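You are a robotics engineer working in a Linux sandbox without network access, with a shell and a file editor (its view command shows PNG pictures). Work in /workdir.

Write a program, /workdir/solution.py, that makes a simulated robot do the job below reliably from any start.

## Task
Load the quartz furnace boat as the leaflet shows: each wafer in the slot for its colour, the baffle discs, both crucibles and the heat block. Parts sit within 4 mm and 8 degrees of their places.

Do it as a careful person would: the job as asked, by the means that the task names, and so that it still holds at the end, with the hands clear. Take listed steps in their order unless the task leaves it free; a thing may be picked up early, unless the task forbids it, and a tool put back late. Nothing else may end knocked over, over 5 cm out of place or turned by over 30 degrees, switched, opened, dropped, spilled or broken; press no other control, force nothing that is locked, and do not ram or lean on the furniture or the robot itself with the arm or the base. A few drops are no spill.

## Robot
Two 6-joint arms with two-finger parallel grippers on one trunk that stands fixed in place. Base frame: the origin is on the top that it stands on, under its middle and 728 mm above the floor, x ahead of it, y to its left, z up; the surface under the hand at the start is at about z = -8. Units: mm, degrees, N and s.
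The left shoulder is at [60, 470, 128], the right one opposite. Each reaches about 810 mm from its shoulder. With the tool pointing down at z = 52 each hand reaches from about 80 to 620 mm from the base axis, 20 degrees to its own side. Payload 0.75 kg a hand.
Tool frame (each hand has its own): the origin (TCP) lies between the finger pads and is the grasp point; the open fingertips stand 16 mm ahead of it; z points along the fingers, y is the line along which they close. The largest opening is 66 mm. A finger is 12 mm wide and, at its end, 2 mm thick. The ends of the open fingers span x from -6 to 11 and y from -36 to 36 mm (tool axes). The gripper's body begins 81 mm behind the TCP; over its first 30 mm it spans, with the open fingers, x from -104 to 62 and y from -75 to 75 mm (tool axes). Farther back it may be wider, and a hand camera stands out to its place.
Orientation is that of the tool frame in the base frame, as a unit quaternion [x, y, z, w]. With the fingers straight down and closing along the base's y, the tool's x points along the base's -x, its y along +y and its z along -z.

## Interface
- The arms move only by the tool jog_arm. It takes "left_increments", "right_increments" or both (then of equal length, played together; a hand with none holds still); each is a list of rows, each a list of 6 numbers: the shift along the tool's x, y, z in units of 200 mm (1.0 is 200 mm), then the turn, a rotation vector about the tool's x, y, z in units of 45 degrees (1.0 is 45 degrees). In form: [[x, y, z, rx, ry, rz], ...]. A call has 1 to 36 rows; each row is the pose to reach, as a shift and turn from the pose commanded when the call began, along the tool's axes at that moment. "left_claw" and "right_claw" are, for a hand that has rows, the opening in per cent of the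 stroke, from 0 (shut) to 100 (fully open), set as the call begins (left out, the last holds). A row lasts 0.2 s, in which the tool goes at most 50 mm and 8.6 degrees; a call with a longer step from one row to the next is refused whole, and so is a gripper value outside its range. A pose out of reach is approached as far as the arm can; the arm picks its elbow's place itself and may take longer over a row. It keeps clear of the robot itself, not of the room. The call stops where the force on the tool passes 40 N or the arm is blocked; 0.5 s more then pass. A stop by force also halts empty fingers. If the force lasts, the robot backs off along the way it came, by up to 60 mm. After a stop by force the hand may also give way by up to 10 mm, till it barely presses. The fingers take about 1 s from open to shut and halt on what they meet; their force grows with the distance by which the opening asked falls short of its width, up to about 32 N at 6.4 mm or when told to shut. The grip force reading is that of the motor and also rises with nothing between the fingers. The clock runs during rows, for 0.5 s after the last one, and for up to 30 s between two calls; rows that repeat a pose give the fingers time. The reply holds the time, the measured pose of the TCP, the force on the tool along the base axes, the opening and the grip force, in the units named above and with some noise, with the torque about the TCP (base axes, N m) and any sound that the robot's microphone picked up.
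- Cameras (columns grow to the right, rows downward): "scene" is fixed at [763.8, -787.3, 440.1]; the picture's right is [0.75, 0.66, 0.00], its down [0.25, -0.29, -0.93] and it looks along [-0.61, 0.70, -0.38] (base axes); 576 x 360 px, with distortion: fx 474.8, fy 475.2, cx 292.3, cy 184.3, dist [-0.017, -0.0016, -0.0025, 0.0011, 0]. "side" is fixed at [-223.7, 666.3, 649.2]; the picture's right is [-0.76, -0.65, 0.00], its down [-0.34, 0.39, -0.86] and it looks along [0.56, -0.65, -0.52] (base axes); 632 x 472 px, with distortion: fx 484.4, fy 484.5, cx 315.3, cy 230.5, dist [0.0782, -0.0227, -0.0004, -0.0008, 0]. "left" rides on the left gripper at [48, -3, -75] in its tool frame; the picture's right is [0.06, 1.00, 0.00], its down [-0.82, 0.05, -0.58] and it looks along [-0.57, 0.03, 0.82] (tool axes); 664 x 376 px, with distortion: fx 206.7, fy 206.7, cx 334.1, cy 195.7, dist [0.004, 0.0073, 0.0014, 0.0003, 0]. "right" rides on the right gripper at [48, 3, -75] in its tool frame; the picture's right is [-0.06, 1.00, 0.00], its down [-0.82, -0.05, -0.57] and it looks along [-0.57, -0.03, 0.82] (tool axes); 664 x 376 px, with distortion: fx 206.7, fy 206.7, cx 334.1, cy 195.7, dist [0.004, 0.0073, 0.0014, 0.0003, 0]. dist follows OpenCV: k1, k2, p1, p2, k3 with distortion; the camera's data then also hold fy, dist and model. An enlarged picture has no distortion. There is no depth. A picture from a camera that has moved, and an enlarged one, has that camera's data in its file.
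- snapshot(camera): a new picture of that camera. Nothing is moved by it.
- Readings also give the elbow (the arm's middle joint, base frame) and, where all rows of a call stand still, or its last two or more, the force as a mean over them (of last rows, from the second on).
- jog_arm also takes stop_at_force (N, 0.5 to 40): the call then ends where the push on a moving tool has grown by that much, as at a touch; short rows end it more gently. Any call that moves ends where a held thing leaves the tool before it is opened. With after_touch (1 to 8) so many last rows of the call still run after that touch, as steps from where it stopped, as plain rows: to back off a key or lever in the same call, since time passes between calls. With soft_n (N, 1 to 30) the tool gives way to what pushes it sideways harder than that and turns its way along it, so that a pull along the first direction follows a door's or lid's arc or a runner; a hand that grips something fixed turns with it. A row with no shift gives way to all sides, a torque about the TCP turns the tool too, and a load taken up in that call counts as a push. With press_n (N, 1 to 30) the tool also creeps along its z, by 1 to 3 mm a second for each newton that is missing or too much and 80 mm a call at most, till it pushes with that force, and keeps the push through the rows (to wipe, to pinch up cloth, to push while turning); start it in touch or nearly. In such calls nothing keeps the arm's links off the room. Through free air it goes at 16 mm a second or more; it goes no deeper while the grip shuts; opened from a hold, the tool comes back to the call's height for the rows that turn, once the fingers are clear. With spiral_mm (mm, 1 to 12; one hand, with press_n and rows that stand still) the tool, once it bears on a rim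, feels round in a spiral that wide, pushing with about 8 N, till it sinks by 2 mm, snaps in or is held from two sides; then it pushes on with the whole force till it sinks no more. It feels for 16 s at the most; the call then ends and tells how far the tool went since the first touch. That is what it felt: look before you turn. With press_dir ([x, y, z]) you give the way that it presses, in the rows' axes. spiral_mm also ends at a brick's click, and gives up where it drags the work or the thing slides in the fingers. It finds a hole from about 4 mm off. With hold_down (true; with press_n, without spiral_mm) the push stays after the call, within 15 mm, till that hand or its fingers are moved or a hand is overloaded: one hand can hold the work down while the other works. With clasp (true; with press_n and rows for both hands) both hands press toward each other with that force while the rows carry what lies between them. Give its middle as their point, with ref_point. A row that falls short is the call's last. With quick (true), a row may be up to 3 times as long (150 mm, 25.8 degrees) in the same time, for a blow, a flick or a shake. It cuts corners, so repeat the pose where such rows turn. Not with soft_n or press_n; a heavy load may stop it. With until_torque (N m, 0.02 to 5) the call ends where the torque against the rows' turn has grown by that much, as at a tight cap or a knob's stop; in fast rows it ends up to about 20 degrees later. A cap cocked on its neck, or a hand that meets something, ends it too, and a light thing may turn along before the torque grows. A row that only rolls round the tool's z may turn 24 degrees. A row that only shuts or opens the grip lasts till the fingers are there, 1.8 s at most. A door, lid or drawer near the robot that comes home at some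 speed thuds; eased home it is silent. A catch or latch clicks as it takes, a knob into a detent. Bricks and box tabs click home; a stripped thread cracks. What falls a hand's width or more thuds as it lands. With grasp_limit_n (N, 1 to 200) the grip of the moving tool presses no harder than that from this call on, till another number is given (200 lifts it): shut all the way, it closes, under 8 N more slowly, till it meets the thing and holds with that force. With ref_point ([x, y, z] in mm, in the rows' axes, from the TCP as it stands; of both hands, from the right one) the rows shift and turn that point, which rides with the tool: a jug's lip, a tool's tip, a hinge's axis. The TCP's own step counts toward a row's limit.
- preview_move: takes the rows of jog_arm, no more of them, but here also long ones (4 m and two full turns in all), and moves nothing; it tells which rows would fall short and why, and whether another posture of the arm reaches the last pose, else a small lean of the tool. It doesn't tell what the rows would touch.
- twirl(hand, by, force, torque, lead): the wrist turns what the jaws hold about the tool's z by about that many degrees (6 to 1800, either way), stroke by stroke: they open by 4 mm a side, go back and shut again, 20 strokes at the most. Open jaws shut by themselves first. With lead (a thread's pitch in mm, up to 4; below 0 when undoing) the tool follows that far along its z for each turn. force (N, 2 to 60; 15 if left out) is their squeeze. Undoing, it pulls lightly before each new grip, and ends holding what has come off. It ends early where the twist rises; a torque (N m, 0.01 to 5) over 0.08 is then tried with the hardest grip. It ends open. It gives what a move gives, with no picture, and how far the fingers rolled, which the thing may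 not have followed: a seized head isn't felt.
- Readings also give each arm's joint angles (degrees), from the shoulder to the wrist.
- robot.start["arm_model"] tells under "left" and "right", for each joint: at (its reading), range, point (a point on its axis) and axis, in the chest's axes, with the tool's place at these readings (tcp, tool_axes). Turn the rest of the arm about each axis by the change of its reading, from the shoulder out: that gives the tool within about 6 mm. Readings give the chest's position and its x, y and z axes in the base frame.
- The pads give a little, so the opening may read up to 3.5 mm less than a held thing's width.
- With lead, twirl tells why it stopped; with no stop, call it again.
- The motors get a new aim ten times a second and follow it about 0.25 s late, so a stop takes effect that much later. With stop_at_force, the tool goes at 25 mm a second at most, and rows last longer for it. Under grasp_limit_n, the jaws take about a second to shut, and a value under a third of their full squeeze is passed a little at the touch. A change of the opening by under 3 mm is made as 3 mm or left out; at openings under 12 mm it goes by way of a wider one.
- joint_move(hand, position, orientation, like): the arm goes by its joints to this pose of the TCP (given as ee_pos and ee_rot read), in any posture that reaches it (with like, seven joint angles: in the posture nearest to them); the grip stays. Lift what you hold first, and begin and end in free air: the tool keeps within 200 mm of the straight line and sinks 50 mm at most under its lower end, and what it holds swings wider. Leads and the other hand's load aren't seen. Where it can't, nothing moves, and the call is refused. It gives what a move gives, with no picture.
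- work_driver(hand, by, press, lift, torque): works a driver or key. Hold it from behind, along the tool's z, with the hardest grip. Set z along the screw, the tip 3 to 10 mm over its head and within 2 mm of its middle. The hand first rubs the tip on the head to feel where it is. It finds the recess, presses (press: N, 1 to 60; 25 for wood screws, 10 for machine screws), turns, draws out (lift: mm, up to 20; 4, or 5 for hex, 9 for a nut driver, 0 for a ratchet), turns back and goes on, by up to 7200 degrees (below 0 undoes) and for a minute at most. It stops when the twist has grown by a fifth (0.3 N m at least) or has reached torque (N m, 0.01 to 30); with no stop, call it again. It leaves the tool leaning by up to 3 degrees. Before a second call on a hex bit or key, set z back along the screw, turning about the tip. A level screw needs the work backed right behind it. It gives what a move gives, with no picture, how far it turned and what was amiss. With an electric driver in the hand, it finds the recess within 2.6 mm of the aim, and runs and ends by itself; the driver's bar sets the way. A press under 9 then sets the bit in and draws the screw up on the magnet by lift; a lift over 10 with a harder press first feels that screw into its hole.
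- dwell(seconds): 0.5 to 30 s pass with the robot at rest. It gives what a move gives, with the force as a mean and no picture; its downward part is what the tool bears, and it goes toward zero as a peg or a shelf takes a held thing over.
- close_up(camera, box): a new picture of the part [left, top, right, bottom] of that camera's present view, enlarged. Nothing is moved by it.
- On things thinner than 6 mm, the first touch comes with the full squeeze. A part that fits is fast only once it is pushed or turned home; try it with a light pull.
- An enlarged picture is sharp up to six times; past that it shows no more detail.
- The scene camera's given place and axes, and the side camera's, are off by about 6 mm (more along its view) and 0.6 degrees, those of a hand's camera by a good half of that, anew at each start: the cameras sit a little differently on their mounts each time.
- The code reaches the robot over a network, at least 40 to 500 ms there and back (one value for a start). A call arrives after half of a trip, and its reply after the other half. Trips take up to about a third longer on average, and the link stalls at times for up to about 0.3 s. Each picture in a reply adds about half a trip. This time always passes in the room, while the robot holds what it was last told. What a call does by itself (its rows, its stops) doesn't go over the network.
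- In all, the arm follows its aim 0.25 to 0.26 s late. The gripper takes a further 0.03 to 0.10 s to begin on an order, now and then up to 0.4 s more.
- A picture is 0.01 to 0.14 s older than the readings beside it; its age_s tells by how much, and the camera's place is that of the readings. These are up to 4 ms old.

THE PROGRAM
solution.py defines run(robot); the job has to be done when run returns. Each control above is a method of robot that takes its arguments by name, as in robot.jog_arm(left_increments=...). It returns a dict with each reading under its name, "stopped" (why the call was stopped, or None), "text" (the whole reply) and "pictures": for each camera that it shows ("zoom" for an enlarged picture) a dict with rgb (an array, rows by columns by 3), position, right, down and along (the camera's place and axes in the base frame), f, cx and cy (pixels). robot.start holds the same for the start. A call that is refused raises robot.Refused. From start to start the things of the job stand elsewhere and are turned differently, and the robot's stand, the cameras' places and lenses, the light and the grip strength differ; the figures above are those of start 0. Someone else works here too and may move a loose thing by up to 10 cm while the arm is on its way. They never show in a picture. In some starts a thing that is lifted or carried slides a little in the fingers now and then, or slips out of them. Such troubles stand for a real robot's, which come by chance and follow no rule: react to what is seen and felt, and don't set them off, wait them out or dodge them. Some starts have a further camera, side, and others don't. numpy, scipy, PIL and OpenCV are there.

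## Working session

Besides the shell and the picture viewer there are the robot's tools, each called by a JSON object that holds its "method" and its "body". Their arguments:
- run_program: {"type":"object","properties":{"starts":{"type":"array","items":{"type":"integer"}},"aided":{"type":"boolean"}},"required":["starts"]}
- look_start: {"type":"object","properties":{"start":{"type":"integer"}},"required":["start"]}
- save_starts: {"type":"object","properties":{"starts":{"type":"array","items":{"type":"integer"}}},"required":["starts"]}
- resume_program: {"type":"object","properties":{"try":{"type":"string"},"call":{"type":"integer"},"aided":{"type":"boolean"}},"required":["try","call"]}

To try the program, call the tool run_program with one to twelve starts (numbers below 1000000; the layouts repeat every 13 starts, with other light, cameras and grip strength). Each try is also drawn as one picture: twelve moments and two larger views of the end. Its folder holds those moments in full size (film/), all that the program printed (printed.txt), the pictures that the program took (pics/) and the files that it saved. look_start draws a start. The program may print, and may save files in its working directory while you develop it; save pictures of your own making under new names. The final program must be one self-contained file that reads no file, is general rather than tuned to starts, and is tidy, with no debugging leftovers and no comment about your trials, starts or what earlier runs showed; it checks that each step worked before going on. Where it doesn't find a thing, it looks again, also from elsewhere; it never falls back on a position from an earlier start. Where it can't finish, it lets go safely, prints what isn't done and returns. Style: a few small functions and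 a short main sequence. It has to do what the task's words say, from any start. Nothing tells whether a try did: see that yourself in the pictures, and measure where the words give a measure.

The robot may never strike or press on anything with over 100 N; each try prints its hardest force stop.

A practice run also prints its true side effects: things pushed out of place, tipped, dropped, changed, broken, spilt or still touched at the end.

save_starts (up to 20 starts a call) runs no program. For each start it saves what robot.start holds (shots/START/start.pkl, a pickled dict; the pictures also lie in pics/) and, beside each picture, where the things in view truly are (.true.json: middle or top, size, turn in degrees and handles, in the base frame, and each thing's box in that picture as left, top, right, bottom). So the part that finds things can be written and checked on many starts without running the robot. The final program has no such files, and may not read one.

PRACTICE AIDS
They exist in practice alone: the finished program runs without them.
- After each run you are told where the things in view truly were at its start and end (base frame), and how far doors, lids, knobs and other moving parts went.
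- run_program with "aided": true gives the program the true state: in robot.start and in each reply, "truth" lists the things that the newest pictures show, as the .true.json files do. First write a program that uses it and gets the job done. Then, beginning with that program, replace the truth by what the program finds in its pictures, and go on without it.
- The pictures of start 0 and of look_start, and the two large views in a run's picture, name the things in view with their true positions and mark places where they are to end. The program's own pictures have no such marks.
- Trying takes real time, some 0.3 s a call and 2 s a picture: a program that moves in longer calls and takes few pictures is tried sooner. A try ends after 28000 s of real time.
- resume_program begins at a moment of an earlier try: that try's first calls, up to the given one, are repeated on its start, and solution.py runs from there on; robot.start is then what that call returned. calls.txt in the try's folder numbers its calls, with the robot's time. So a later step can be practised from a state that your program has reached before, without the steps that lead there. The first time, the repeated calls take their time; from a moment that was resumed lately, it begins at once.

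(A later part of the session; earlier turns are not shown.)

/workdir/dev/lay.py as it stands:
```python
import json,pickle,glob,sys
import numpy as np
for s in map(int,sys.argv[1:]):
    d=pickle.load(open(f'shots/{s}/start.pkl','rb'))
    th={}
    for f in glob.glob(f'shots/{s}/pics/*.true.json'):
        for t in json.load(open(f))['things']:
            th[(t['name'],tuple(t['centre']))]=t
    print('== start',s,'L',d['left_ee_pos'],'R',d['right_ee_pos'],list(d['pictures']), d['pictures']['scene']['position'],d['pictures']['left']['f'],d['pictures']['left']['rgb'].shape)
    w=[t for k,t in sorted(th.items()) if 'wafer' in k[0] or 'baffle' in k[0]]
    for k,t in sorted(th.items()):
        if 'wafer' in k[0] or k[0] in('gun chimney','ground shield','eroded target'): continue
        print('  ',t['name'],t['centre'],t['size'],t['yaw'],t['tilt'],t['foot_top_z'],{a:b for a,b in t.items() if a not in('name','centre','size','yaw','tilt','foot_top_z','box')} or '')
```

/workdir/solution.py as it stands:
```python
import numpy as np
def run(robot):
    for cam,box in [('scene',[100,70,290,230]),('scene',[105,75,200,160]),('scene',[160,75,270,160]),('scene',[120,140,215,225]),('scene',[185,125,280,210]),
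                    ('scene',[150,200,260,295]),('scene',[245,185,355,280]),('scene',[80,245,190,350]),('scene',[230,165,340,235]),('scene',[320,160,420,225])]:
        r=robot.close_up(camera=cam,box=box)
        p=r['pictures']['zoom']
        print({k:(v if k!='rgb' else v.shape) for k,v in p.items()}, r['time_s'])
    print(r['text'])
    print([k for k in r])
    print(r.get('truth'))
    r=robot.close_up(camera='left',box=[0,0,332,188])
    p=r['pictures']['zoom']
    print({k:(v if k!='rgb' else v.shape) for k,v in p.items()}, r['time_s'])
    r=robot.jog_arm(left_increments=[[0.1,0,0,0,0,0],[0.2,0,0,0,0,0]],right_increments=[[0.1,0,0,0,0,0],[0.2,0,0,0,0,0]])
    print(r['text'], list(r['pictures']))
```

{"method": "run_program", "body": {"starts": [4], "aided": true}}

```text
start 4: the program crashed; ended at 0 s after 1 calls; force stops 0; side effects: none; picture: runs/003_start4/film.png
truly, at the start (base frame, mm): coated wafer middle [201.0, 220.0, 29.0], turned 7.0 degrees; dummy wafer middle [231.0, 223.0, 29.0], turned 7.0 degrees; baffle disc middle [260.0, 227.0, 29.0], turned 7.0 degrees; coated wafer middle [290.0, 231.0, 29.0], turned 7.0 degrees; coated wafer middle [320.0, 235.0, 29.0], turned 7.0 degrees; coated wafer middle [278.0, -386.0, 29.0], turned 7.0 degrees; coated wafer middle [308.0, -382.0, 29.0], turned 7.0 degrees; baffle disc middle [337.0, -378.0, 29.0], turned 7.0 degrees; coated wafer middle [367.0, -374.0, 29.0], turned 7.0 degrees; dummy wafer middle [397.0, -370.0, 29.0], turned 7.0 degrees; sulfur crucible middle [412.0, 190.0, 5.0], turned 117.0 degrees; oxide crucible middle [444.0, 49.0, 5.0], turned -86.0 degrees; heat block middle [477.0, -164.0, 18.0], turned 0.0 degrees; quartz boat middle [314.0,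 -74.0, 17.0], turned -83.0 degrees; furnace boat leaflet middle [659.0, -127.0, 127.0], turned -79.0 degrees
truly, at the end (base frame, mm): coated wafer middle [201.0, 220.0, 29.0], turned 7.0 degrees; dummy wafer middle [231.0, 223.0, 29.0], turned 7.0 degrees; baffle disc middle [260.0, 227.0, 29.0], turned 7.0 degrees; coated wafer middle [290.0, 231.0, 29.0], turned 7.0 degrees; coated wafer middle [320.0, 235.0, 29.0], turned 7.0 degrees; coated wafer middle [278.0, -386.0, 29.0], turned 7.0 degrees; coated wafer middle [308.0, -382.0, 29.0], turned 7.0 degrees; baffle disc middle [337.0, -378.0, 29.0], turned 7.0 degrees; coated wafer middle [367.0, -374.0, 29.0], turned 7.0 degrees; dummy wafer middle [397.0, -370.0, 29.0], turned 7.0 degrees; sulfur crucible middle [412.0, 190.0, 5.0], turned 117.0 degrees; oxide crucible middle [444.0, 49.0, 5.0], turned -86.0 degrees; heat block middle [477.0, -164.0, 18.0], turned 0.0 degrees; quartz boat middle [314.0, -74.0, 17.0], turned -83.0 degrees; furnace boat leaflet middle [659.0, -127.0, 127.0], turned -79.0 degrees
Traceback (most recent call last):
  File "solution.py", line 7, in run
    print({k:(v if k!='rgb' else v.shape) for k,v in p.items()}, r['time_s'])
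                                                                 ~^^^^^^^^^^
KeyError: 'time_s'
```

```bash
cd /workdir; sed -i "s/, r\['time_s'\])/)/" solution.py
```

```text
(no output)
```

{"method": "run_program", "body": {"starts": [4], "aided": true}}

```text
start 4: the program ran to its end; ended at 2 s after 12 calls; force stops 0; side effects: none; picture: runs/004_start4/film.png
truly, at the start (base frame, mm): coated wafer middle [201.0, 220.0, 29.0], turned 7.0 degrees; dummy wafer middle [231.0, 223.0, 29.0], turned 7.0 degrees; baffle disc middle [260.0, 227.0, 29.0], turned 7.0 degrees; coated wafer middle [290.0, 231.0, 29.0], turned 7.0 degrees; coated wafer middle [320.0, 235.0, 29.0], turned 7.0 degrees; coated wafer middle [278.0, -386.0, 29.0], turned 7.0 degrees; coated wafer middle [308.0, -382.0, 29.0], turned 7.0 degrees; baffle disc middle [337.0, -378.0, 29.0], turned 7.0 degrees; coated wafer middle [367.0, -374.0, 29.0], turned 7.0 degrees; dummy wafer middle [397.0, -370.0, 29.0], turned 7.0 degrees; sulfur crucible middle [412.0, 190.0, 5.0], turned 117.0 degrees; oxide crucible middle [444.0, 49.0, 5.0], turned -86.0 degrees; heat block middle [477.0, -164.0, 18.0], turned 0.0 degrees; quartz boat middle [314.0, -74.0, 17.0], turned -83.0 degrees; furnace boat leaflet middle [659.0, -127.0, 127.0], turned -79.0 degrees
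truly, at the end (base frame, mm): coated wafer middle [201.0, 220.0, 29.0], turned 7.0 degrees; dummy wafer middle [231.0, 223.0, 29.0], turned 7.0 degrees; baffle disc middle [260.0, 227.0, 29.0], turned 7.0 degrees; coated wafer middle [290.0, 231.0, 29.0], turned 7.0 degrees; coated wafer middle [320.0, 235.0, 29.0], turned 7.0 degrees; coated wafer middle [278.0, -386.0, 29.0], turned 7.0 degrees; coated wafer middle [308.0, -382.0, 29.0], turned 7.0 degrees; baffle disc middle [337.0, -378.0, 29.0], turned 7.0 degrees; coated wafer middle [367.0, -374.0, 29.0], turned 7.0 degrees; dummy wafer middle [397.0, -370.0, 29.0], turned 7.0 degrees; sulfur crucible middle [412.0, 190.0, 5.0], turned 117.0 degrees; oxide crucible middle [444.0, 49.0, 5.0], turned -86.0 degrees; heat block middle [477.0, -164.0, 18.0], turned 0.0 degrees; quartz boat middle [314.0, -74.0, 17.0], turned -83.0 degrees; furnace boat leaflet middle [659.0, -127.0, 127.0], turned -79.0 degrees
1.0, 51.0], 'yaw': 7.0, 'tilt': 0, 'foot_top_z': [4.0, 55.0]}, {'name': 'coated wafer', 'centre': [278.0, -386.0, 29.0], 'size': [1.0, 51.0, 51.0], 'yaw': 7.0, 'tilt': 0, 'foot_top_z': [4.0, 55.0]}, {'name': 'coated wafer', 'centre': [308.0, -382.0, 29.0], 'size': [1.0, 51.0, 51.0], 'yaw': 7.0, 'tilt': 0, 'foot_top_z': [4.0, 55.0]}, {'name': 'baffle disc', 'centre': [337.0, -378.0, 29.0], 'size': [3.0, 51.0, 51.0], 'yaw': 7.0, 'tilt': 0, 'foot_top_z': [4.0, 55.0]}, {'name': 'coated wafer', 'centre': [367.0, -374.0, 29.0], 'size': [1.0, 51.0, 51.0], 'yaw': 7.0, 'tilt': 0, 'foot_top_z': [4.0, 55.0]}, {'name': 'dummy wafer', 'centre': [397.0, -370.0, 29.0], 'size': [1.0, 51.0, 51.0], 'yaw': 7.0, 'tilt': 0, 'foot_top_z': [4.0, 55.0]}, {'name': 'sulfur crucible', 'centre': [412.0, 190.0, 5.0], 'size': [44.0, 26.0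, 22.0], 'yaw': 117.0, 'tilt': 0, 'foot_top_z': [-6.0, 16.0]}, {'name': 'oxide crucible', 'centre': [444.0, 49.0, 5.0], 'size': [44.0, 26.0, 22.0], 'yaw': -86.0, 'tilt': 0, 'foot_top_z': [-6.0, 16.0]}, {'name': 'heat block', 'centre': [477.0, -164.0, 18.0], 'size': [30.0, 47.0, 47.0], 'yaw': 0.0, 'tilt': 0, 'foot_top_z': [-6.0, 41.0]}, {'name': 'quartz boat', 'centre': [314.0, -74.0, 17.0], 'size': [396.0, 48.0, 30.0], 'yaw': -83.0, 'tilt': 0, 'foot_top_z': [2.0, 32.0]}, {'name': 'furnace boat leaflet', 'centre': [659.0, -127.0, 127.0], 'size': [420.0, 193.0, 265.0], 'yaw': -79.0, 'tilt': 0, 'foot_top_z': [-6.0, 260.0]}]
{'position': array([303.2,  49.4, 314.3]), 'right': array([-0.0595,  0.9981,  0.0098]), 'down': array([0.8196, 0.0432, 0.5714]), 'along': array([ 0.5699,  0.042 , -0.8207]), 'f': 417.2, 'cx': 655.4, 'cy': 392.2, 'age_s': 0.109, 'rgb': (377, 664, 3)}
time_s: 2.0
left_ee_pos: [313.8, 52.0, 229.7]
left_ee_rot: [0.001, 1.0, 0.011, -0.007]
left_ft_force: [7.8, -15.3, 5.8]
left_torque: [0.16, 0.1, 0.0]
left_opening: 66.1
left_gripper_force: 0.1
left_joint angles: [58.7, 30.5, 0.0, 45.4, 0.0, 105.7, 58.6]
left_elbow: [166.0, 296.1, 355.8]
right_ee_pos: [303.1, -243.5, 255.1]
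right_ee_rot: [0.0, 1.0, -0.009, -0.01]
right_ft_force: [7.1, 6.8, 5.1]
right_torque: [-0.15, 0.06, 0.04]
right_opening: 66.1
right_gripper_force: 0.1
right_joint angles: [42.9, -3.9, 0.0, 89.5, 0.1, 96.1, 42.9]
right_elbow: [87.9, -444.2, 431.0]
left joints allow a turn about the tool's z of: [230.0, -110.0]
right joints allow a turn about the tool's z of: [130.0, -210.0]
chest position: [0.2, 0.0, 127.9]
chest axes: [[1.0, 0.0, 0.0], [0.0, 1.0, 0.0], [0.0, 0.0, 1.0]] []
```

```bash
cd /workdir; ls runs/004_start4 runs/004_start4/pics runs/004_start4/film; head -c 2500 runs/004_start4/printed.txt; cat runs/004_start4/calls.txt; cat > dev/mont.py <<'E'
import sys,cv2,numpy as np
out,cols,w=sys.argv[1],int(sys.argv[2]),int(sys.argv[3])
ims=[cv2.imread(f) for f in sys.argv[4:]]
ims=[cv2.resize(i,(w,int(i.shape[0]*w/i.shape[1])),interpolation=cv2.INTER_CUBIC if w>i.shape[1] else cv2.INTER_AREA) for i in ims]
for i,f in zip(ims,sys.argv[4:]): cv2.putText(i,f.split('/')[-1][:-4],(3,14),0,0.5,(0,0,255),1)
h=max(i.shape[0] for i in ims)
ims=[np.pad(i,((0,h-i.shape[0]),(0,0),(0,0))) for i in ims]
while len(ims)%cols: ims.append(np.zeros_like(ims[0]))
cv2.imwrite(out,np.vstack([np.hstack(ims[i:i+cols]) for i in range(0,len(ims),cols)]))
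E
python3 dev/mont.py dev/a.png 2 700 runs/004_start4/pics/00[2-5]*.png;python3 dev/mont.py dev/b.png 2 700 runs/004_start4/pics/00[6-9]*.png
```

```text
runs/004_start4:
calls.txt
film
film.png
pics
printed.txt
solution.py

runs/004_start4/film:
00_0s.png
01_0s.png
02_0s.png
03_0s.png
04_0s.png
05_0s.png
06_2s.png
07_2s.png
08_2s.png
09_2s.png
10_2s.png
11_2s.png

runs/004_start4/pics:
000_left.json
000_left.png
000_right.json
000_right.png
000_scene.json
000_scene.png
000_side.json
000_side.png
001_zoom.json
001_zoom.png
002_zoom.json
002_zoom.png
003_zoom.json
003_zoom.png
004_zoom.json
004_zoom.png
005_zoom.json
005_zoom.png
006_zoom.json
006_zoom.png
007_zoom.json
007_zoom.png
008_zoom.json
008_zoom.png
009_zoom.json
009_zoom.png
010_zoom.json
010_zoom.png
011_zoom.json
011_zoom.png
{'position': array([-361.5,  450.2,  426.3]), 'right': array([-0.6604, -0.7509,  0.    ]), 'down': array([-0.2504,  0.2202, -0.9428]), 'along': array([ 0.7079, -0.6226, -0.3335]), 'f': 1061.0, 'cx': 506.4, 'cy': 255.3, 'age_s': 0.109, 'rgb': (358, 576, 3)}
{'position': array([-361.5,  450.2,  426.3]), 'right': array([-0.6604, -0.7509,  0.    ]), 'down': array([-0.2504,  0.2202, -0.9428]), 'along': array([ 0.7079, -0.6226, -0.3335]), 'f': 1999.4, 'cx': 878.3, 'cy': 460.1, 'age_s': 0.109, 'rgb': (358, 576, 3)}
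{'position': array([-361.5,  450.2,  426.3]), 'right': array([-0.6604, -0.7509,  0.    ]), 'down': array([-0.2504,  0.2202, -0.9428]), 'along': array([ 0.7079, -0.6226, -0.3335]), 'f': 2001.4, 'cx': 614.3, 'cy': 460.2, 'age_s': 0.123, 'rgb': (358, 576, 3)}
{'position': array([-361.5,  450.2,  426.3]), 'right': array([-0.6604, -0.7509,  0.    ]), 'down': array([-0.2504,  0.2202, -0.9428]), 'along': array([ 0.7079, -0.6226, -0.3335]), 'f': 1997.5, 'cx': 814.5, 'cy': 186.1, 'age_s': 0.123, 'rgb': (358, 576, 3)}
{'position': array([-361.5,  450.2,  426.3]), 'right': array([-0.6604, -0.7509,  0.    ]), 'down': array([-0.2504,  0.2202, -0.9428]), 'along': array([ 0.7079, -0.6226, -0.3335]), 'f': 2001.4, 'cx': 540.4, 'cy': 249.7, 'age_s': 0.123, 'rgb': (358, 576, 3)}
{'position': array([-361.5,  450.2,  426.3]), 'right': array([-0.6604, -0.7509,  0.    ]), 'down': array([-0.2504,  0.2202, -0.9428]), 'along': array([ 0.7079, -0.6226, -0.3335]), 'f': 1780.2, 'cx': 616.5, 'cy': -58.9, 'age_s': 0.113, 'rgb': (358, 576, 3)}
{'position': array([-361.5,  450.2,  426.3]), 'right': array([-0.6604, -0.7509,  0.    ]), 'down': array([-0.2504,  0.2202, -0.9428]), 'along': array([ 0.7079, -0.6226, -0.3335]), 'f': 1786.3, 'cx': 259.0, 'cy': -2.6, 'age_s': 0.114, 'rgb': (358, 576, 3)}
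{'position': array([-361.5,  450.2,  426.3]), 'right': array([-0.6604, -0.7509,  0.    ]), 'down': array([-0.2504,  0.2202, -0.9428]), 'along': array([ 0.7079, -0.6226, -0.3335]), 'f': 1596.8, 'cx': 820.6, 'cy': -204.7, 'age_s': 0.124, 'rgb': (358, 576, 3)}
{'position': array([-361.5,  450.2,  426.3]), 'right': array([-0.6604, -0.7509,  0.    ]), 'down': array([-0.2504,  0.2202, -0.9428]), 'along': array([ 0.7079, -0.6226, -0.3335]), 'f': 2428.1, 'cx': 325.5, 'cy': 98.7, 'age_s': 0.101, 'rgb': (358, 576, 3)}
{'position': array([-361.5,  450.2,  426.3]), 'right': array([-0.6604, -0.7509,  0.    ]), 'down': array([-0.2504,  0.2202, -0.9428]), 'along': array([ 0.7079, -0.6226, -0.3335]), 'f': 2611 0.1 s close_up
2 0.2 s close_up
3 0.2 s close_up
4 0.3 s close_up
5 0.4 s close_up
6 0.5 s close_up
7 0.6 s close_up
8 0.7 s close_up
9 0.8 s close_up
10 0.9 s close_up
11 1.0 s close_up
12 2.0 s jog_arm
```

View /workdir/dev/a.png

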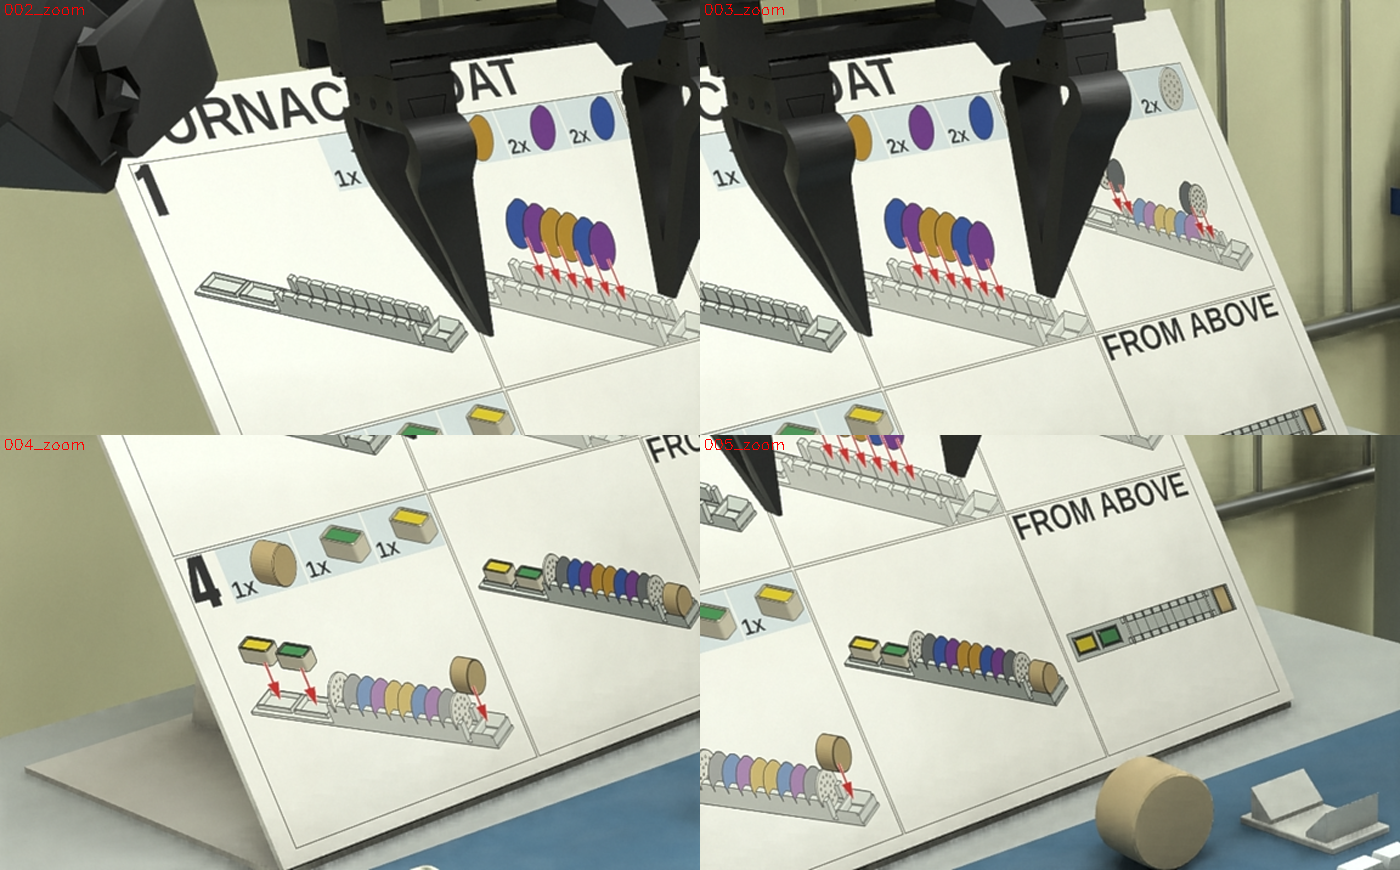

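View /workdir/dev/b.png

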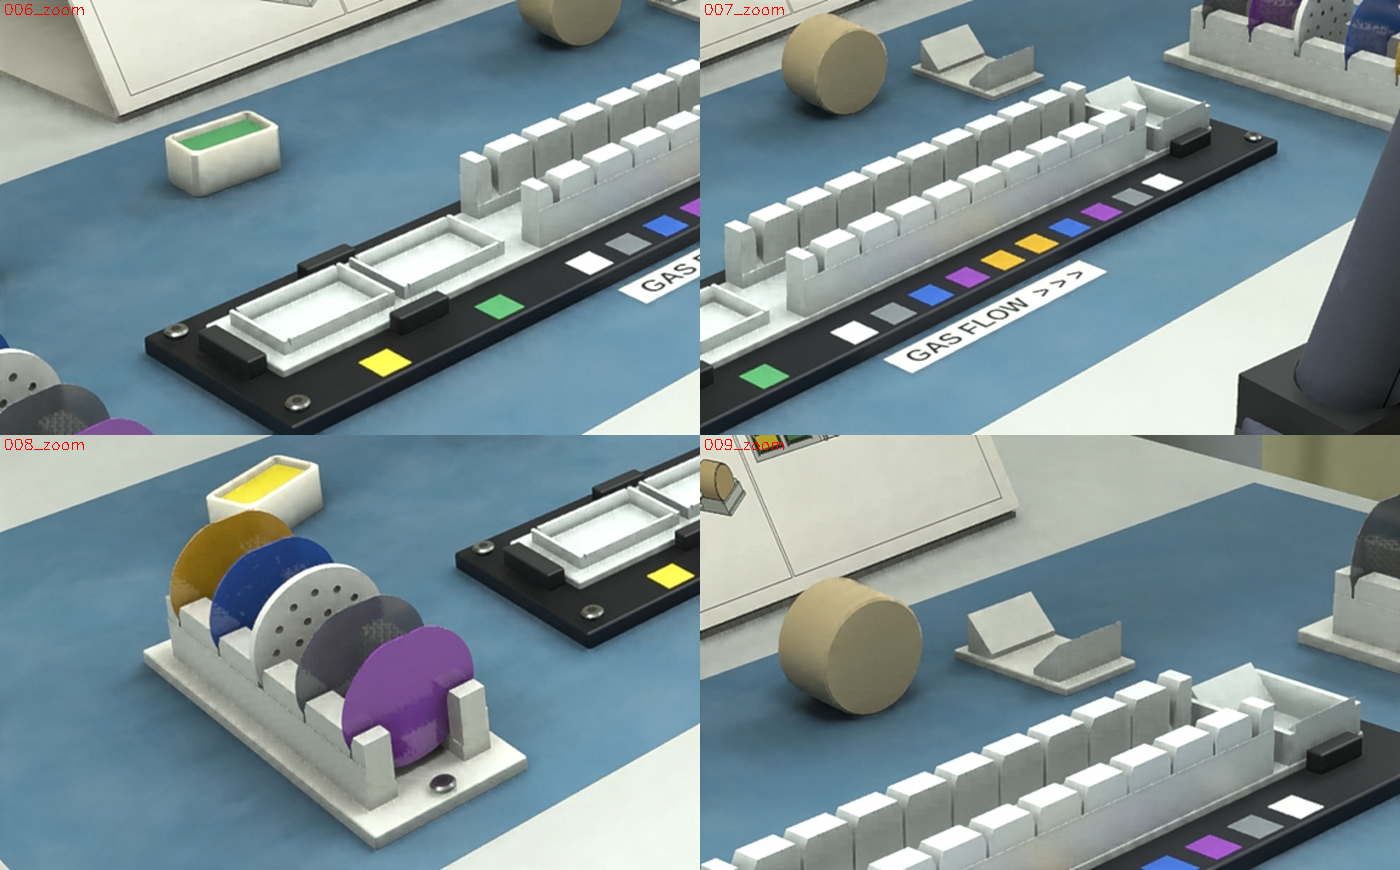

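{"method": "save_starts", "body": {"starts": [13,14,15,17,24,26,30,1304,130004]}}

```text
shots/13: start.pkl, pics/000_scene.true.json, pics/000_right.true.json, pics/000_left.true.json, pics/000_side.true.json
shots/14: start.pkl, pics/000_scene.true.json, pics/000_right.true.json, pics/000_left.true.json, pics/000_side.true.json
shots/15: start.pkl, pics/000_scene.true.json, pics/000_right.true.json, pics/000_left.true.json, pics/000_side.true.json
shots/17: start.pkl, pics/000_scene.true.json, pics/000_right.true.json, pics/000_left.true.json, pics/000_side.true.json
shots/24: start.pkl, pics/000_scene.true.json, pics/000_right.true.json, pics/000_left.true.json, pics/000_side.true.json
shots/26: start.pkl, pics/000_scene.true.json, pics/000_right.true.json, pics/000_left.true.json, pics/000_side.true.json
shots/30: start.pkl, pics/000_scene.true.json, pics/000_right.true.json, pics/000_left.true.json, pics/000_side.true.json
shots/1304: start.pkl, pics/000_scene.true.json, pics/000_right.true.json, pics/000_left.true.json, pics/000_side.true.json
shots/130004: start.pkl, pics/000_scene.true.json, pics/000_right.true.json, pics/000_left.true.json, pics/000_side.true.json
```

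```bash
cd /workdir; python3 dev/lay.py 13 26 14 15 24 17 30 1304 130004 | cut -c1-150 | grep -v leaflet
```

```text
== start 13 L [395.3, 470.7, 204.3] R [369.4, -403.7, 312.5] ['scene', 'right', 'left', 'side'] [-412.9  602.7  505.4] 206.7 (376, 664, 3)
   baffle disc [280.0, 157.0, 32.0] [3.0, 51.0, 51.0] 2.0 0 [6.0, 57.0] 
   baffle disc [304.0, -452.0, 32.0] [3.0, 51.0, 51.0] 2.0 0 [6.0, 57.0] 
   heat block [214.0, -302.0, 20.0] [30.0, 47.0, 47.0] 83.0 0 [-3.0, 43.0] 
   oxide crucible [85.0, 117.0, 8.0] [44.0, 26.0, 22.0] -79.0 0 [-3.0, 19.0] 
   sulfur crucible [426.0, -138.0, 8.0] [44.0, 26.0, 22.0] 95.0 0 [-3.0, 19.0] 
== start 26 L [395.6, 470.9, 204.3] R [282.1, -309.3, 333.5] ['scene', 'right', 'left', 'side'] [-355.2  709.8  369.2] 206.7 (376, 664, 3)
   baffle disc [280.0, 157.0, 31.0] [3.0, 51.0, 51.0] 2.0 0 [6.0, 57.0] 
   baffle disc [304.0, -452.0, 31.0] [3.0, 51.0, 51.0] 2.0 0 [6.0, 57.0] 
   heat block [214.0, -302.0, 20.0] [30.0, 47.0, 47.0] 83.0 0 [-4.0, 43.0] 
   oxide crucible [85.0, 117.0, 7.0] [44.0, 26.0, 22.0] -79.0 0 [-4.0, 18.0] 
   sulfur crucible [426.0, -138.0, 7.0] [44.0, 26.0, 22.0] 95.0 0 [-4.0, 18.0] 
== start 14 L [500.4, 471.3, 203.1] R [395.1, -469.5, 203.7] ['scene', 'right', 'left', 'side'] [  313.9 -1001.6   433.9] 206.7 (376, 664, 3)
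   baffle disc [276.0, -502.0, 30.0] [3.0, 51.0, 51.0] 0.0 0 [5.0, 56.0] 
   baffle disc [276.0, 108.0, 30.0] [3.0, 51.0, 51.0] 0.0 0 [5.0, 56.0] 
   heat block [490.0, -379.0, 19.0] [30.0, 47.0, 47.0] -29.0 0 [-5.0, 42.0] 
   oxide crucible [138.0, 17.0, 6.0] [44.0, 26.0, 22.0] 45.0 0 [-5.0, 17.0] 
   sulfur crucible [359.0, -197.0, 6.0] [44.0, 26.0, 22.0] 2.0 0 [-5.0, 17.0] 
== start 15 L [349.8, 59.2, 236.3] R [383.3, -402.0, 285.6] ['scene', 'right', 'left', 'side'] [-717.   546.2  634.8] 206.7 (376, 664, 3)
   baffle disc [255.0, 229.0, 25.0] [3.0, 51.0, 51.0] 0.0 0 [0.0, 50.0] 
   baffle disc [256.0, -381.0, 25.0] [3.0, 51.0, 51.0] 0.0 0 [0.0, 50.0] 
   heat block [156.0, -54.0, 13.0] [30.0, 47.0, 47.0] 78.0 0 [-10.0, 37.0] 
   oxide crucible [63.0, -82.0, 1.0] [44.0, 26.0, 22.0] 90.0 0 [-10.0, 12.0] 
   quartz boat [271.0, -76.0, 13.0] [396.0, 48.0, 30.0] -90.0 0 [-2.0, 28.0] 
   sulfur crucible [410.0, 138.0, 1.0] [44.0, 26.0, 22.0] -54.0 0 [-10.0, 12.0] 
== start 24 L [349.0, 61.7, 214.4] R [273.0, -226.3, 316.5] ['scene', 'right', 'left', 'side'] [-326.4  467.7  432.5] 206.7 (376, 664, 3)
   baffle disc [300.0, 213.0, 28.0] [3.0, 51.0, 51.0] 2.0 0 [3.0, 53.0] 
   baffle disc [326.0, -397.0, 28.0] [3.0, 51.0, 51.0] 2.0 0 [3.0, 53.0] 
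   heat block [433.0, -73.0, 16.0] [30.0, 47.0, 47.0] 169.0 0 [-7.0, 40.0] 
   oxide crucible [181.0, -240.0, 4.0] [44.0, 26.0, 22.0] 125.0 0 [-7.0, 15.0] 
   quartz boat [328.0, -91.0, 16.0] [396.0, 48.0, 30.0] -88.0 0 [1.0, 31.0] 
   sulfur crucible [447.0, -159.0, 4.0] [44.0, 26.0, 22.0] -47.0 0 [-7.0, 15.0] 
== start 17 L [347.3, 70.4, 217.3] R [322.3, -267.0, 275.2] ['scene', 'right', 'left', 'side'] [-377.2  383.8  508.6] 206.7 (376, 664, 3)
   baffle disc [260.0, 227.0, 31.0] [3.0, 51.0, 51.0] 7.0 0 [5.0, 56.0] 
   baffle disc [337.0, -378.0, 31.0] [3.0, 51.0, 51.0] 7.0 0 [5.0, 56.0] 
   heat block [477.0, -164.0, 19.0] [30.0, 47.0, 47.0] 0.0 0 [-4.0, 42.0] 
   oxide crucible [444.0, 49.0, 7.0] [44.0, 26.0, 22.0] -86.0 0 [-4.0, 18.0] 
   quartz boat [314.0, -74.0, 19.0] [396.0, 48.0, 30.0] -83.0 0 [4.0, 34.0] 
   sulfur crucible [412.0, 190.0, 7.0] [44.0, 26.0, 22.0] 117.0 0 [-4.0, 18.0] 
== start 30 L [285.4, 53.6, 263.8] R [301.7, -290.1, 340.7] ['scene', 'right', 'left', 'side'] [-359.   442.6  444.8] 206.7 (376, 664, 3)
   baffle disc [260.0, 227.0, 26.0] [3.0, 51.0, 51.0] 7.0 0 [0.0, 51.0] 
   baffle disc [337.0, -378.0, 26.0] [3.0, 51.0, 51.0] 7.0 0 [0.0, 51.0] 
   heat block [477.0, -164.0, 14.0] [30.0, 47.0, 47.0] 0.0 0 [-9.0, 37.0] 
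   oxide crucible [444.0, 49.0, 2.0] [44.0, 26.0, 22.0] -86.0 0 [-9.0, 13.0] 
   quartz boat [314.0, -74.0, 14.0] [396.0, 48.0, 30.0] -83.0 0 [-1.0, 29.0] 
   sulfur crucible [412.0, 190.0, 2.0] [44.0, 26.0, 22.0] 117.0 0 [-9.0, 13.0] 
== start 1304 L [346.5, 75.3, 219.3] R [433.4, -335.7, 221.3] ['scene', 'right', 'left', 'side'] [-192.6  614.4  398.2] 206.7 (376, 664, 3)
   baffle disc [260.0, 227.0, 33.0] [3.0, 51.0, 51.0] 7.0 0 [7.0, 58.0] 
   baffle disc [337.0, -378.0, 33.0] [3.0, 51.0, 51.0] 7.0 0 [7.0, 58.0] 
   heat block [477.0, -164.0, 21.0] [30.0, 47.0, 47.0] 0.0 0 [-2.0, 44.0] 
   oxide crucible [444.0, 49.0, 9.0] [44.0, 26.0, 22.0] -86.0 0 [-2.0, 20.0] 
   quartz boat [314.0, -74.0, 21.0] [396.0, 48.0, 30.0] -83.0 0 [6.0, 36.0] 
   sulfur crucible [412.0, 190.0, 9.0] [44.0, 26.0, 22.0] 117.0 0 [-2.0, 20.0] 
== start 130004 L [352.9, 40.8, 221.3] R [308.0, -283.4, 334.5] ['scene', 'right', 'left', 'side'] [-248.3  586.2  354.1] 206.7 (376, 664, 3)
   baffle disc [260.0, 227.0, 33.0] [3.0, 51.0, 51.0] 7.0 0 [8.0, 59.0] 
   baffle disc [337.0, -378.0, 33.0] [3.0, 51.0, 51.0] 7.0 0 [8.0, 59.0] 
   heat block [477.0, -164.0, 21.0] [30.0, 47.0, 47.0] 0.0 0 [-2.0, 45.0] 
   oxide crucible [444.0, 49.0, 9.0] [44.0, 26.0, 22.0] -86.0 0 [-2.0, 20.0] 
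   quartz boat [314.0, -74.0, 21.0] [396.0, 48.0, 30.0] -83.0 0 [6.0, 36.0] 
   sulfur crucible [412.0, 190.0, 9.0] [44.0, 26.0, 22.0] 117.0 0 [-2.0, 20.0] 
```

```bash
cd /workdir; cat > dev/kin.py <<'E'
import numpy as np
from scipy.spatial.transform import Rotation as Rot
SHOULDER = {"left": np.array([60.0, 470.0, 128.0]), "right": np.array([60.0, -470.0, 128.0])}
UPPER, FORE, HAND, BEND = np.hypot(300, 60), 300.0, 199.7, np.arctan2(60, 300)
def rot(axis, deg): return Rot.from_euler(axis, deg, degrees=True).as_matrix()
def pose(R=np.eye(3), p=(0,0,0)):
    T=np.eye(4); T[:3,:3]=R; T[:3,3]=p; return T
inv=np.linalg.inv
def fk(side,q):
    R1=rot('z',q[0]); R2=R1@rot('y',q[1]); R3=R2@rot('y',q[2])
    R=R3@rot('z',q[3])@rot('y',q[4])@rot('z',q[5])
    return pose(R,SHOULDER[side]+R2@[60,0,300]+R3[:,2]*FORE+R[:,2]*HAND)
def ik(side,T):
    w=T[:3,3]-T[:3,2]*HAND-SHOULDER[side]
    d=np.linalg.norm(w)
    c=(d*d-UPPER**2-FORE**2)/(2*UPPER*FORE)
    e=np.arccos(np.clip(c,-1,1))
    lean=np.arctan2(np.hypot(w[0],w[1]),w[2])-np.arctan2(FORE*np.sin(e),UPPER+FORE*np.cos(e))
    q=np.degrees([np.arctan2(w[1],w[0]),lean-BEND,e+BEND])
    M=(rot('z',q[0])@rot('y',q[1]+q[2])).T@T[:3,:3]
    return np.r_[q,np.degrees([np.arctan2(M[1,2],M[0,2]),np.arccos(np.clip(M[2,2],-1,1)),np.arctan2(M[2,1],-M[2,0])])]
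def meas(r,side): return pose(Rot.from_quat(r[side+'_ee_rot']).as_matrix(),r[side+'_ee_pos'])
def row(A,B):
    D=inv(A)@B
    return [float(v) for v in np.r_[D[:3,3]/200,Rot.from_matrix(D[:3,:3]).as_rotvec(degrees=True)/45]]
DOWN=np.diag([-1.,1,-1])
E
cat dev/kin.py > solution.py; cat >> solution.py <<'E'
import pickle,time
np.set_printoptions(precision=2,suppress=True,linewidth=200)
def run(robot):
    r=robot.start; s='right'
    cmd=meas(r,s)
    print(ik(s,cmd),r['right_joint angles'],ik('left',meas(r,'left')),r['left_joint angles'])
    print(robot.preview_move(right_increments=[[0,0,0,0,0,0]]))
    print(robot.preview_move(right_increments=[[0,3,0,0,0,0]]))
    def goq(q,n=1,hold=0):
        nonlocal cmd
        q0=ik(s,cmd)
        Ts=[fk(s,q0+(q-q0)*(i+1)/n) for i in range(n)]; Ts+=Ts[-1:]*hold
        t=time.time()
        r=robot.jog_arm(right_increments=[row(cmd,T) for T in Ts]); cmd=Ts[-1]
        M=meas(r,s)
        print('%.1f %.2f'%(r['time_s'],time.time()-t),'cmd',q-qb,'err',ik(s,M)-q,'dp',M[:3,3]-cmd[:3,3],r['right_ft_force'],r['stopped'])
    qb=ik(s,pose(DOWN,[320,-150,100]))
    goq(ik(s,cmd))
    goq(qb,10); goq(qb,5)
    for k in [0.2,0.4,0.6,1,1.5,2,3,4,4,3.8,3.6,3.4,3,2.5,2,1,0,0,0.2,0.4,4,0]:
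        goq(qb+k*np.array([1,-1,-1,1,1,1]))
    for k in [1,2,4,2,0]:
        goq(qb+k*np.array([1,-1,1,1,-1,1]),6)
E
```

```text
(no output)
```

{"method": "run_program", "body": {"starts": [0], "aided": true}}

```text
start 0: the program crashed; ended at 31 s after 26 calls; force stops 0; side effects: none; picture: runs/006_start0/film.png
truly, at the start (base frame, mm): coated wafer middle [220.0, 155.0, 27.0], turned 2.0 degrees; dummy wafer middle [250.0, 156.0, 27.0], turned 2.0 degrees; baffle disc middle [280.0, 158.0, 27.0], turned 2.0 degrees; coated wafer middle [310.0, 159.0, 27.0], turned 2.0 degrees; coated wafer middle [340.0, 160.0, 27.0], turned 2.0 degrees; coated wafer middle [245.0, -454.0, 27.0], turned 2.0 degrees; coated wafer middle [274.0, -453.0, 27.0], turned 2.0 degrees; baffle disc middle [304.0, -452.0, 27.0], turned 2.0 degrees; coated wafer middle [334.0, -451.0, 27.0], turned 2.0 degrees; dummy wafer middle [364.0, -450.0, 27.0], turned 2.0 degrees; sulfur crucible middle [426.0, -138.0, 3.0], turned 95.0 degrees; oxide crucible middle [85.0, 117.0, 3.0], turned -79.0 degrees; heat block middle [214.0, -302.0, 15.0], turned 83.0 degrees; gun chimney middle [249.0, 567.0, 87.0], turned -88.0 degrees; ground shield middle [249.0, 567.0, 47.0], turned -88.0 degrees; eroded target middle [246.0, 396.0, 20.0], turned -88.0 degrees
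truly, at the end (base frame, mm): coated wafer middle [220.0, 155.0, 27.0], turned 2.0 degrees; dummy wafer middle [250.0, 156.0, 27.0], turned 2.0 degrees; baffle disc middle [280.0, 158.0, 27.0], turned 2.0 degrees; coated wafer middle [310.0, 159.0, 27.0], turned 2.0 degrees; coated wafer middle [340.0, 160.0, 27.0], turned 2.0 degrees; coated wafer middle [245.0, -454.0, 27.0], turned 2.0 degrees; coated wafer middle [274.0, -453.0, 27.0], turned 2.0 degrees; baffle disc middle [304.0, -452.0, 27.0], turned 2.0 degrees; coated wafer middle [334.0, -451.0, 27.0], turned 2.0 degrees; dummy wafer middle [364.0, -450.0, 27.0], turned 2.0 degrees; sulfur crucible middle [426.0, -138.0, 3.0], turned 95.0 degrees; oxide crucible middle [85.0, 117.0, 3.0], turned -79.0 degrees; heat block middle [214.0, -302.0, 15.0], turned 83.0 degrees; quartz boat middle [307.0, -147.0, 15.0], turned -88.0 degrees; gun chimney middle [249.0, 567.0, 87.0], turned -88.0 degrees; ground shield middle [249.0, 567.0, 47.0], turned -88.0 degrees
   1.79  0.86 -0.63 -0.41  0.22] dp [  0.65  -3.91 -17.47] [-0.2, 0.2, -4.8] None
16.5 0.54 cmd [ 4. -4. -4.  4.  4.  4.] err [-0.03  1.9   0.84 -0.69 -0.29  0.21] dp [  0.59  -3.57 -18.36] [0.6, 0.2, -5.1] None
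17.6 0.50 cmd [ 4. -4. -4.  4.  4.  4.] err [-0.05  1.88  0.8  -0.52 -0.26  0.15] dp [  0.29  -3.27 -17.96] [0.0, -0.7, -5.4] None
18.8 0.60 cmd [ 3.8 -3.8 -3.8  3.8  3.8  3.8] err [ 0.15  1.68  0.6  -0.32 -0.06  0.35] dp [ -1.39  -1.93 -15.44] [0.5, 0.8, -4.4] None
19.9 0.77 cmd [ 3.6 -3.6 -3.6  3.6  3.6  3.6] err [ 0.35  1.54  0.28 -0.62  0.29  0.57] dp [ -1.66  -1.48 -12.81] [1.1, 1.9, -1.7] None
21.1 0.55 cmd [ 3.4 -3.4 -3.4  3.4  3.4  3.4] err [ 0.4   1.24  0.23 -0.4   0.03  0.72] dp [ -1.9   -0.01 -10.3 ] [3.1, 5.2, 0.7] None
22.3 0.53 cmd [ 3. -3. -3.  3.  3.  3.] err [ 0.27  0.88  0.01 -0.27  0.05  0.53] dp [-0.95  0.49 -6.47] [3.3, 5.4, 1.4] None
23.4 0.53 cmd [ 2.5 -2.5 -2.5  2.5  2.5  2.5] err [ 0.2   0.43 -0.3  -0.34  0.34  0.16] dp [-0.1   0.4  -1.62] [0.9, 3.1, 3.9] None
24.6 0.52 cmd [ 2. -2. -2.  2.  2.  2.] err [ 0.18 -0.09 -0.07 -0.25  0.12  0.23] dp [-0.45  0.23  0.99] [0.9, 2.3, 3.7] None
25.7 0.68 cmd [ 1. -1. -1.  1.  1.  1.] err [ 0.24  0.05 -0.32 -0.36  0.29  0.49] dp [-0.1   0.8   1.22] [-1.3, -1.1, 1.4] None
26.9 0.55 cmd [0. 0. 0. 0. 0. 0.] err [ 0.32 -0.13 -0.19 -0.38  0.04  0.45] dp [-0.2  1.4  1.9] [0.3, 1.0, 3.7] None
28.2 0.56 cmd [0. 0. 0. 0. 0. 0.] err [ 0.34  0.   -0.18 -0.46 -0.01  0.5 ] dp [-0.1  1.4  0.9] [-1.0, 0.7, 2.3] None
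29.4 0.54 cmd [ 0.2 -0.2 -0.2  0.2  0.2  0.2] err [ 0.13  0.23 -0.05 -0.64 -0.02  0.39] dp [ 1.04 -0.57 -1.42] [-1.3, -4.0, 1.1] None
30.6 0.52 cmd [ 0.4 -0.4 -0.4  0.4  0.4  0.4] err [ 0.06  0.4   0.17 -0.8   0.11  0.42] dp [ 0.8  -2.53 -3.75] [-0.4, -1.3, 1.2] None
Traceback (most recent call last):
  File "solution.py", line 47, in run
    goq(qb+k*np.array([1,-1,-1,1,1,1]))
    ~~~^^^^^^^^^^^^^^^^^^^^^^^^^^^^^^^^
  File "solution.py", line 40, in goq
    r=robot.jog_arm(right_increments=[row(cmd,T) for T in Ts]); cmd=Ts[-1]
Refused: row 1 steps farther than a row can; nothing moved
```

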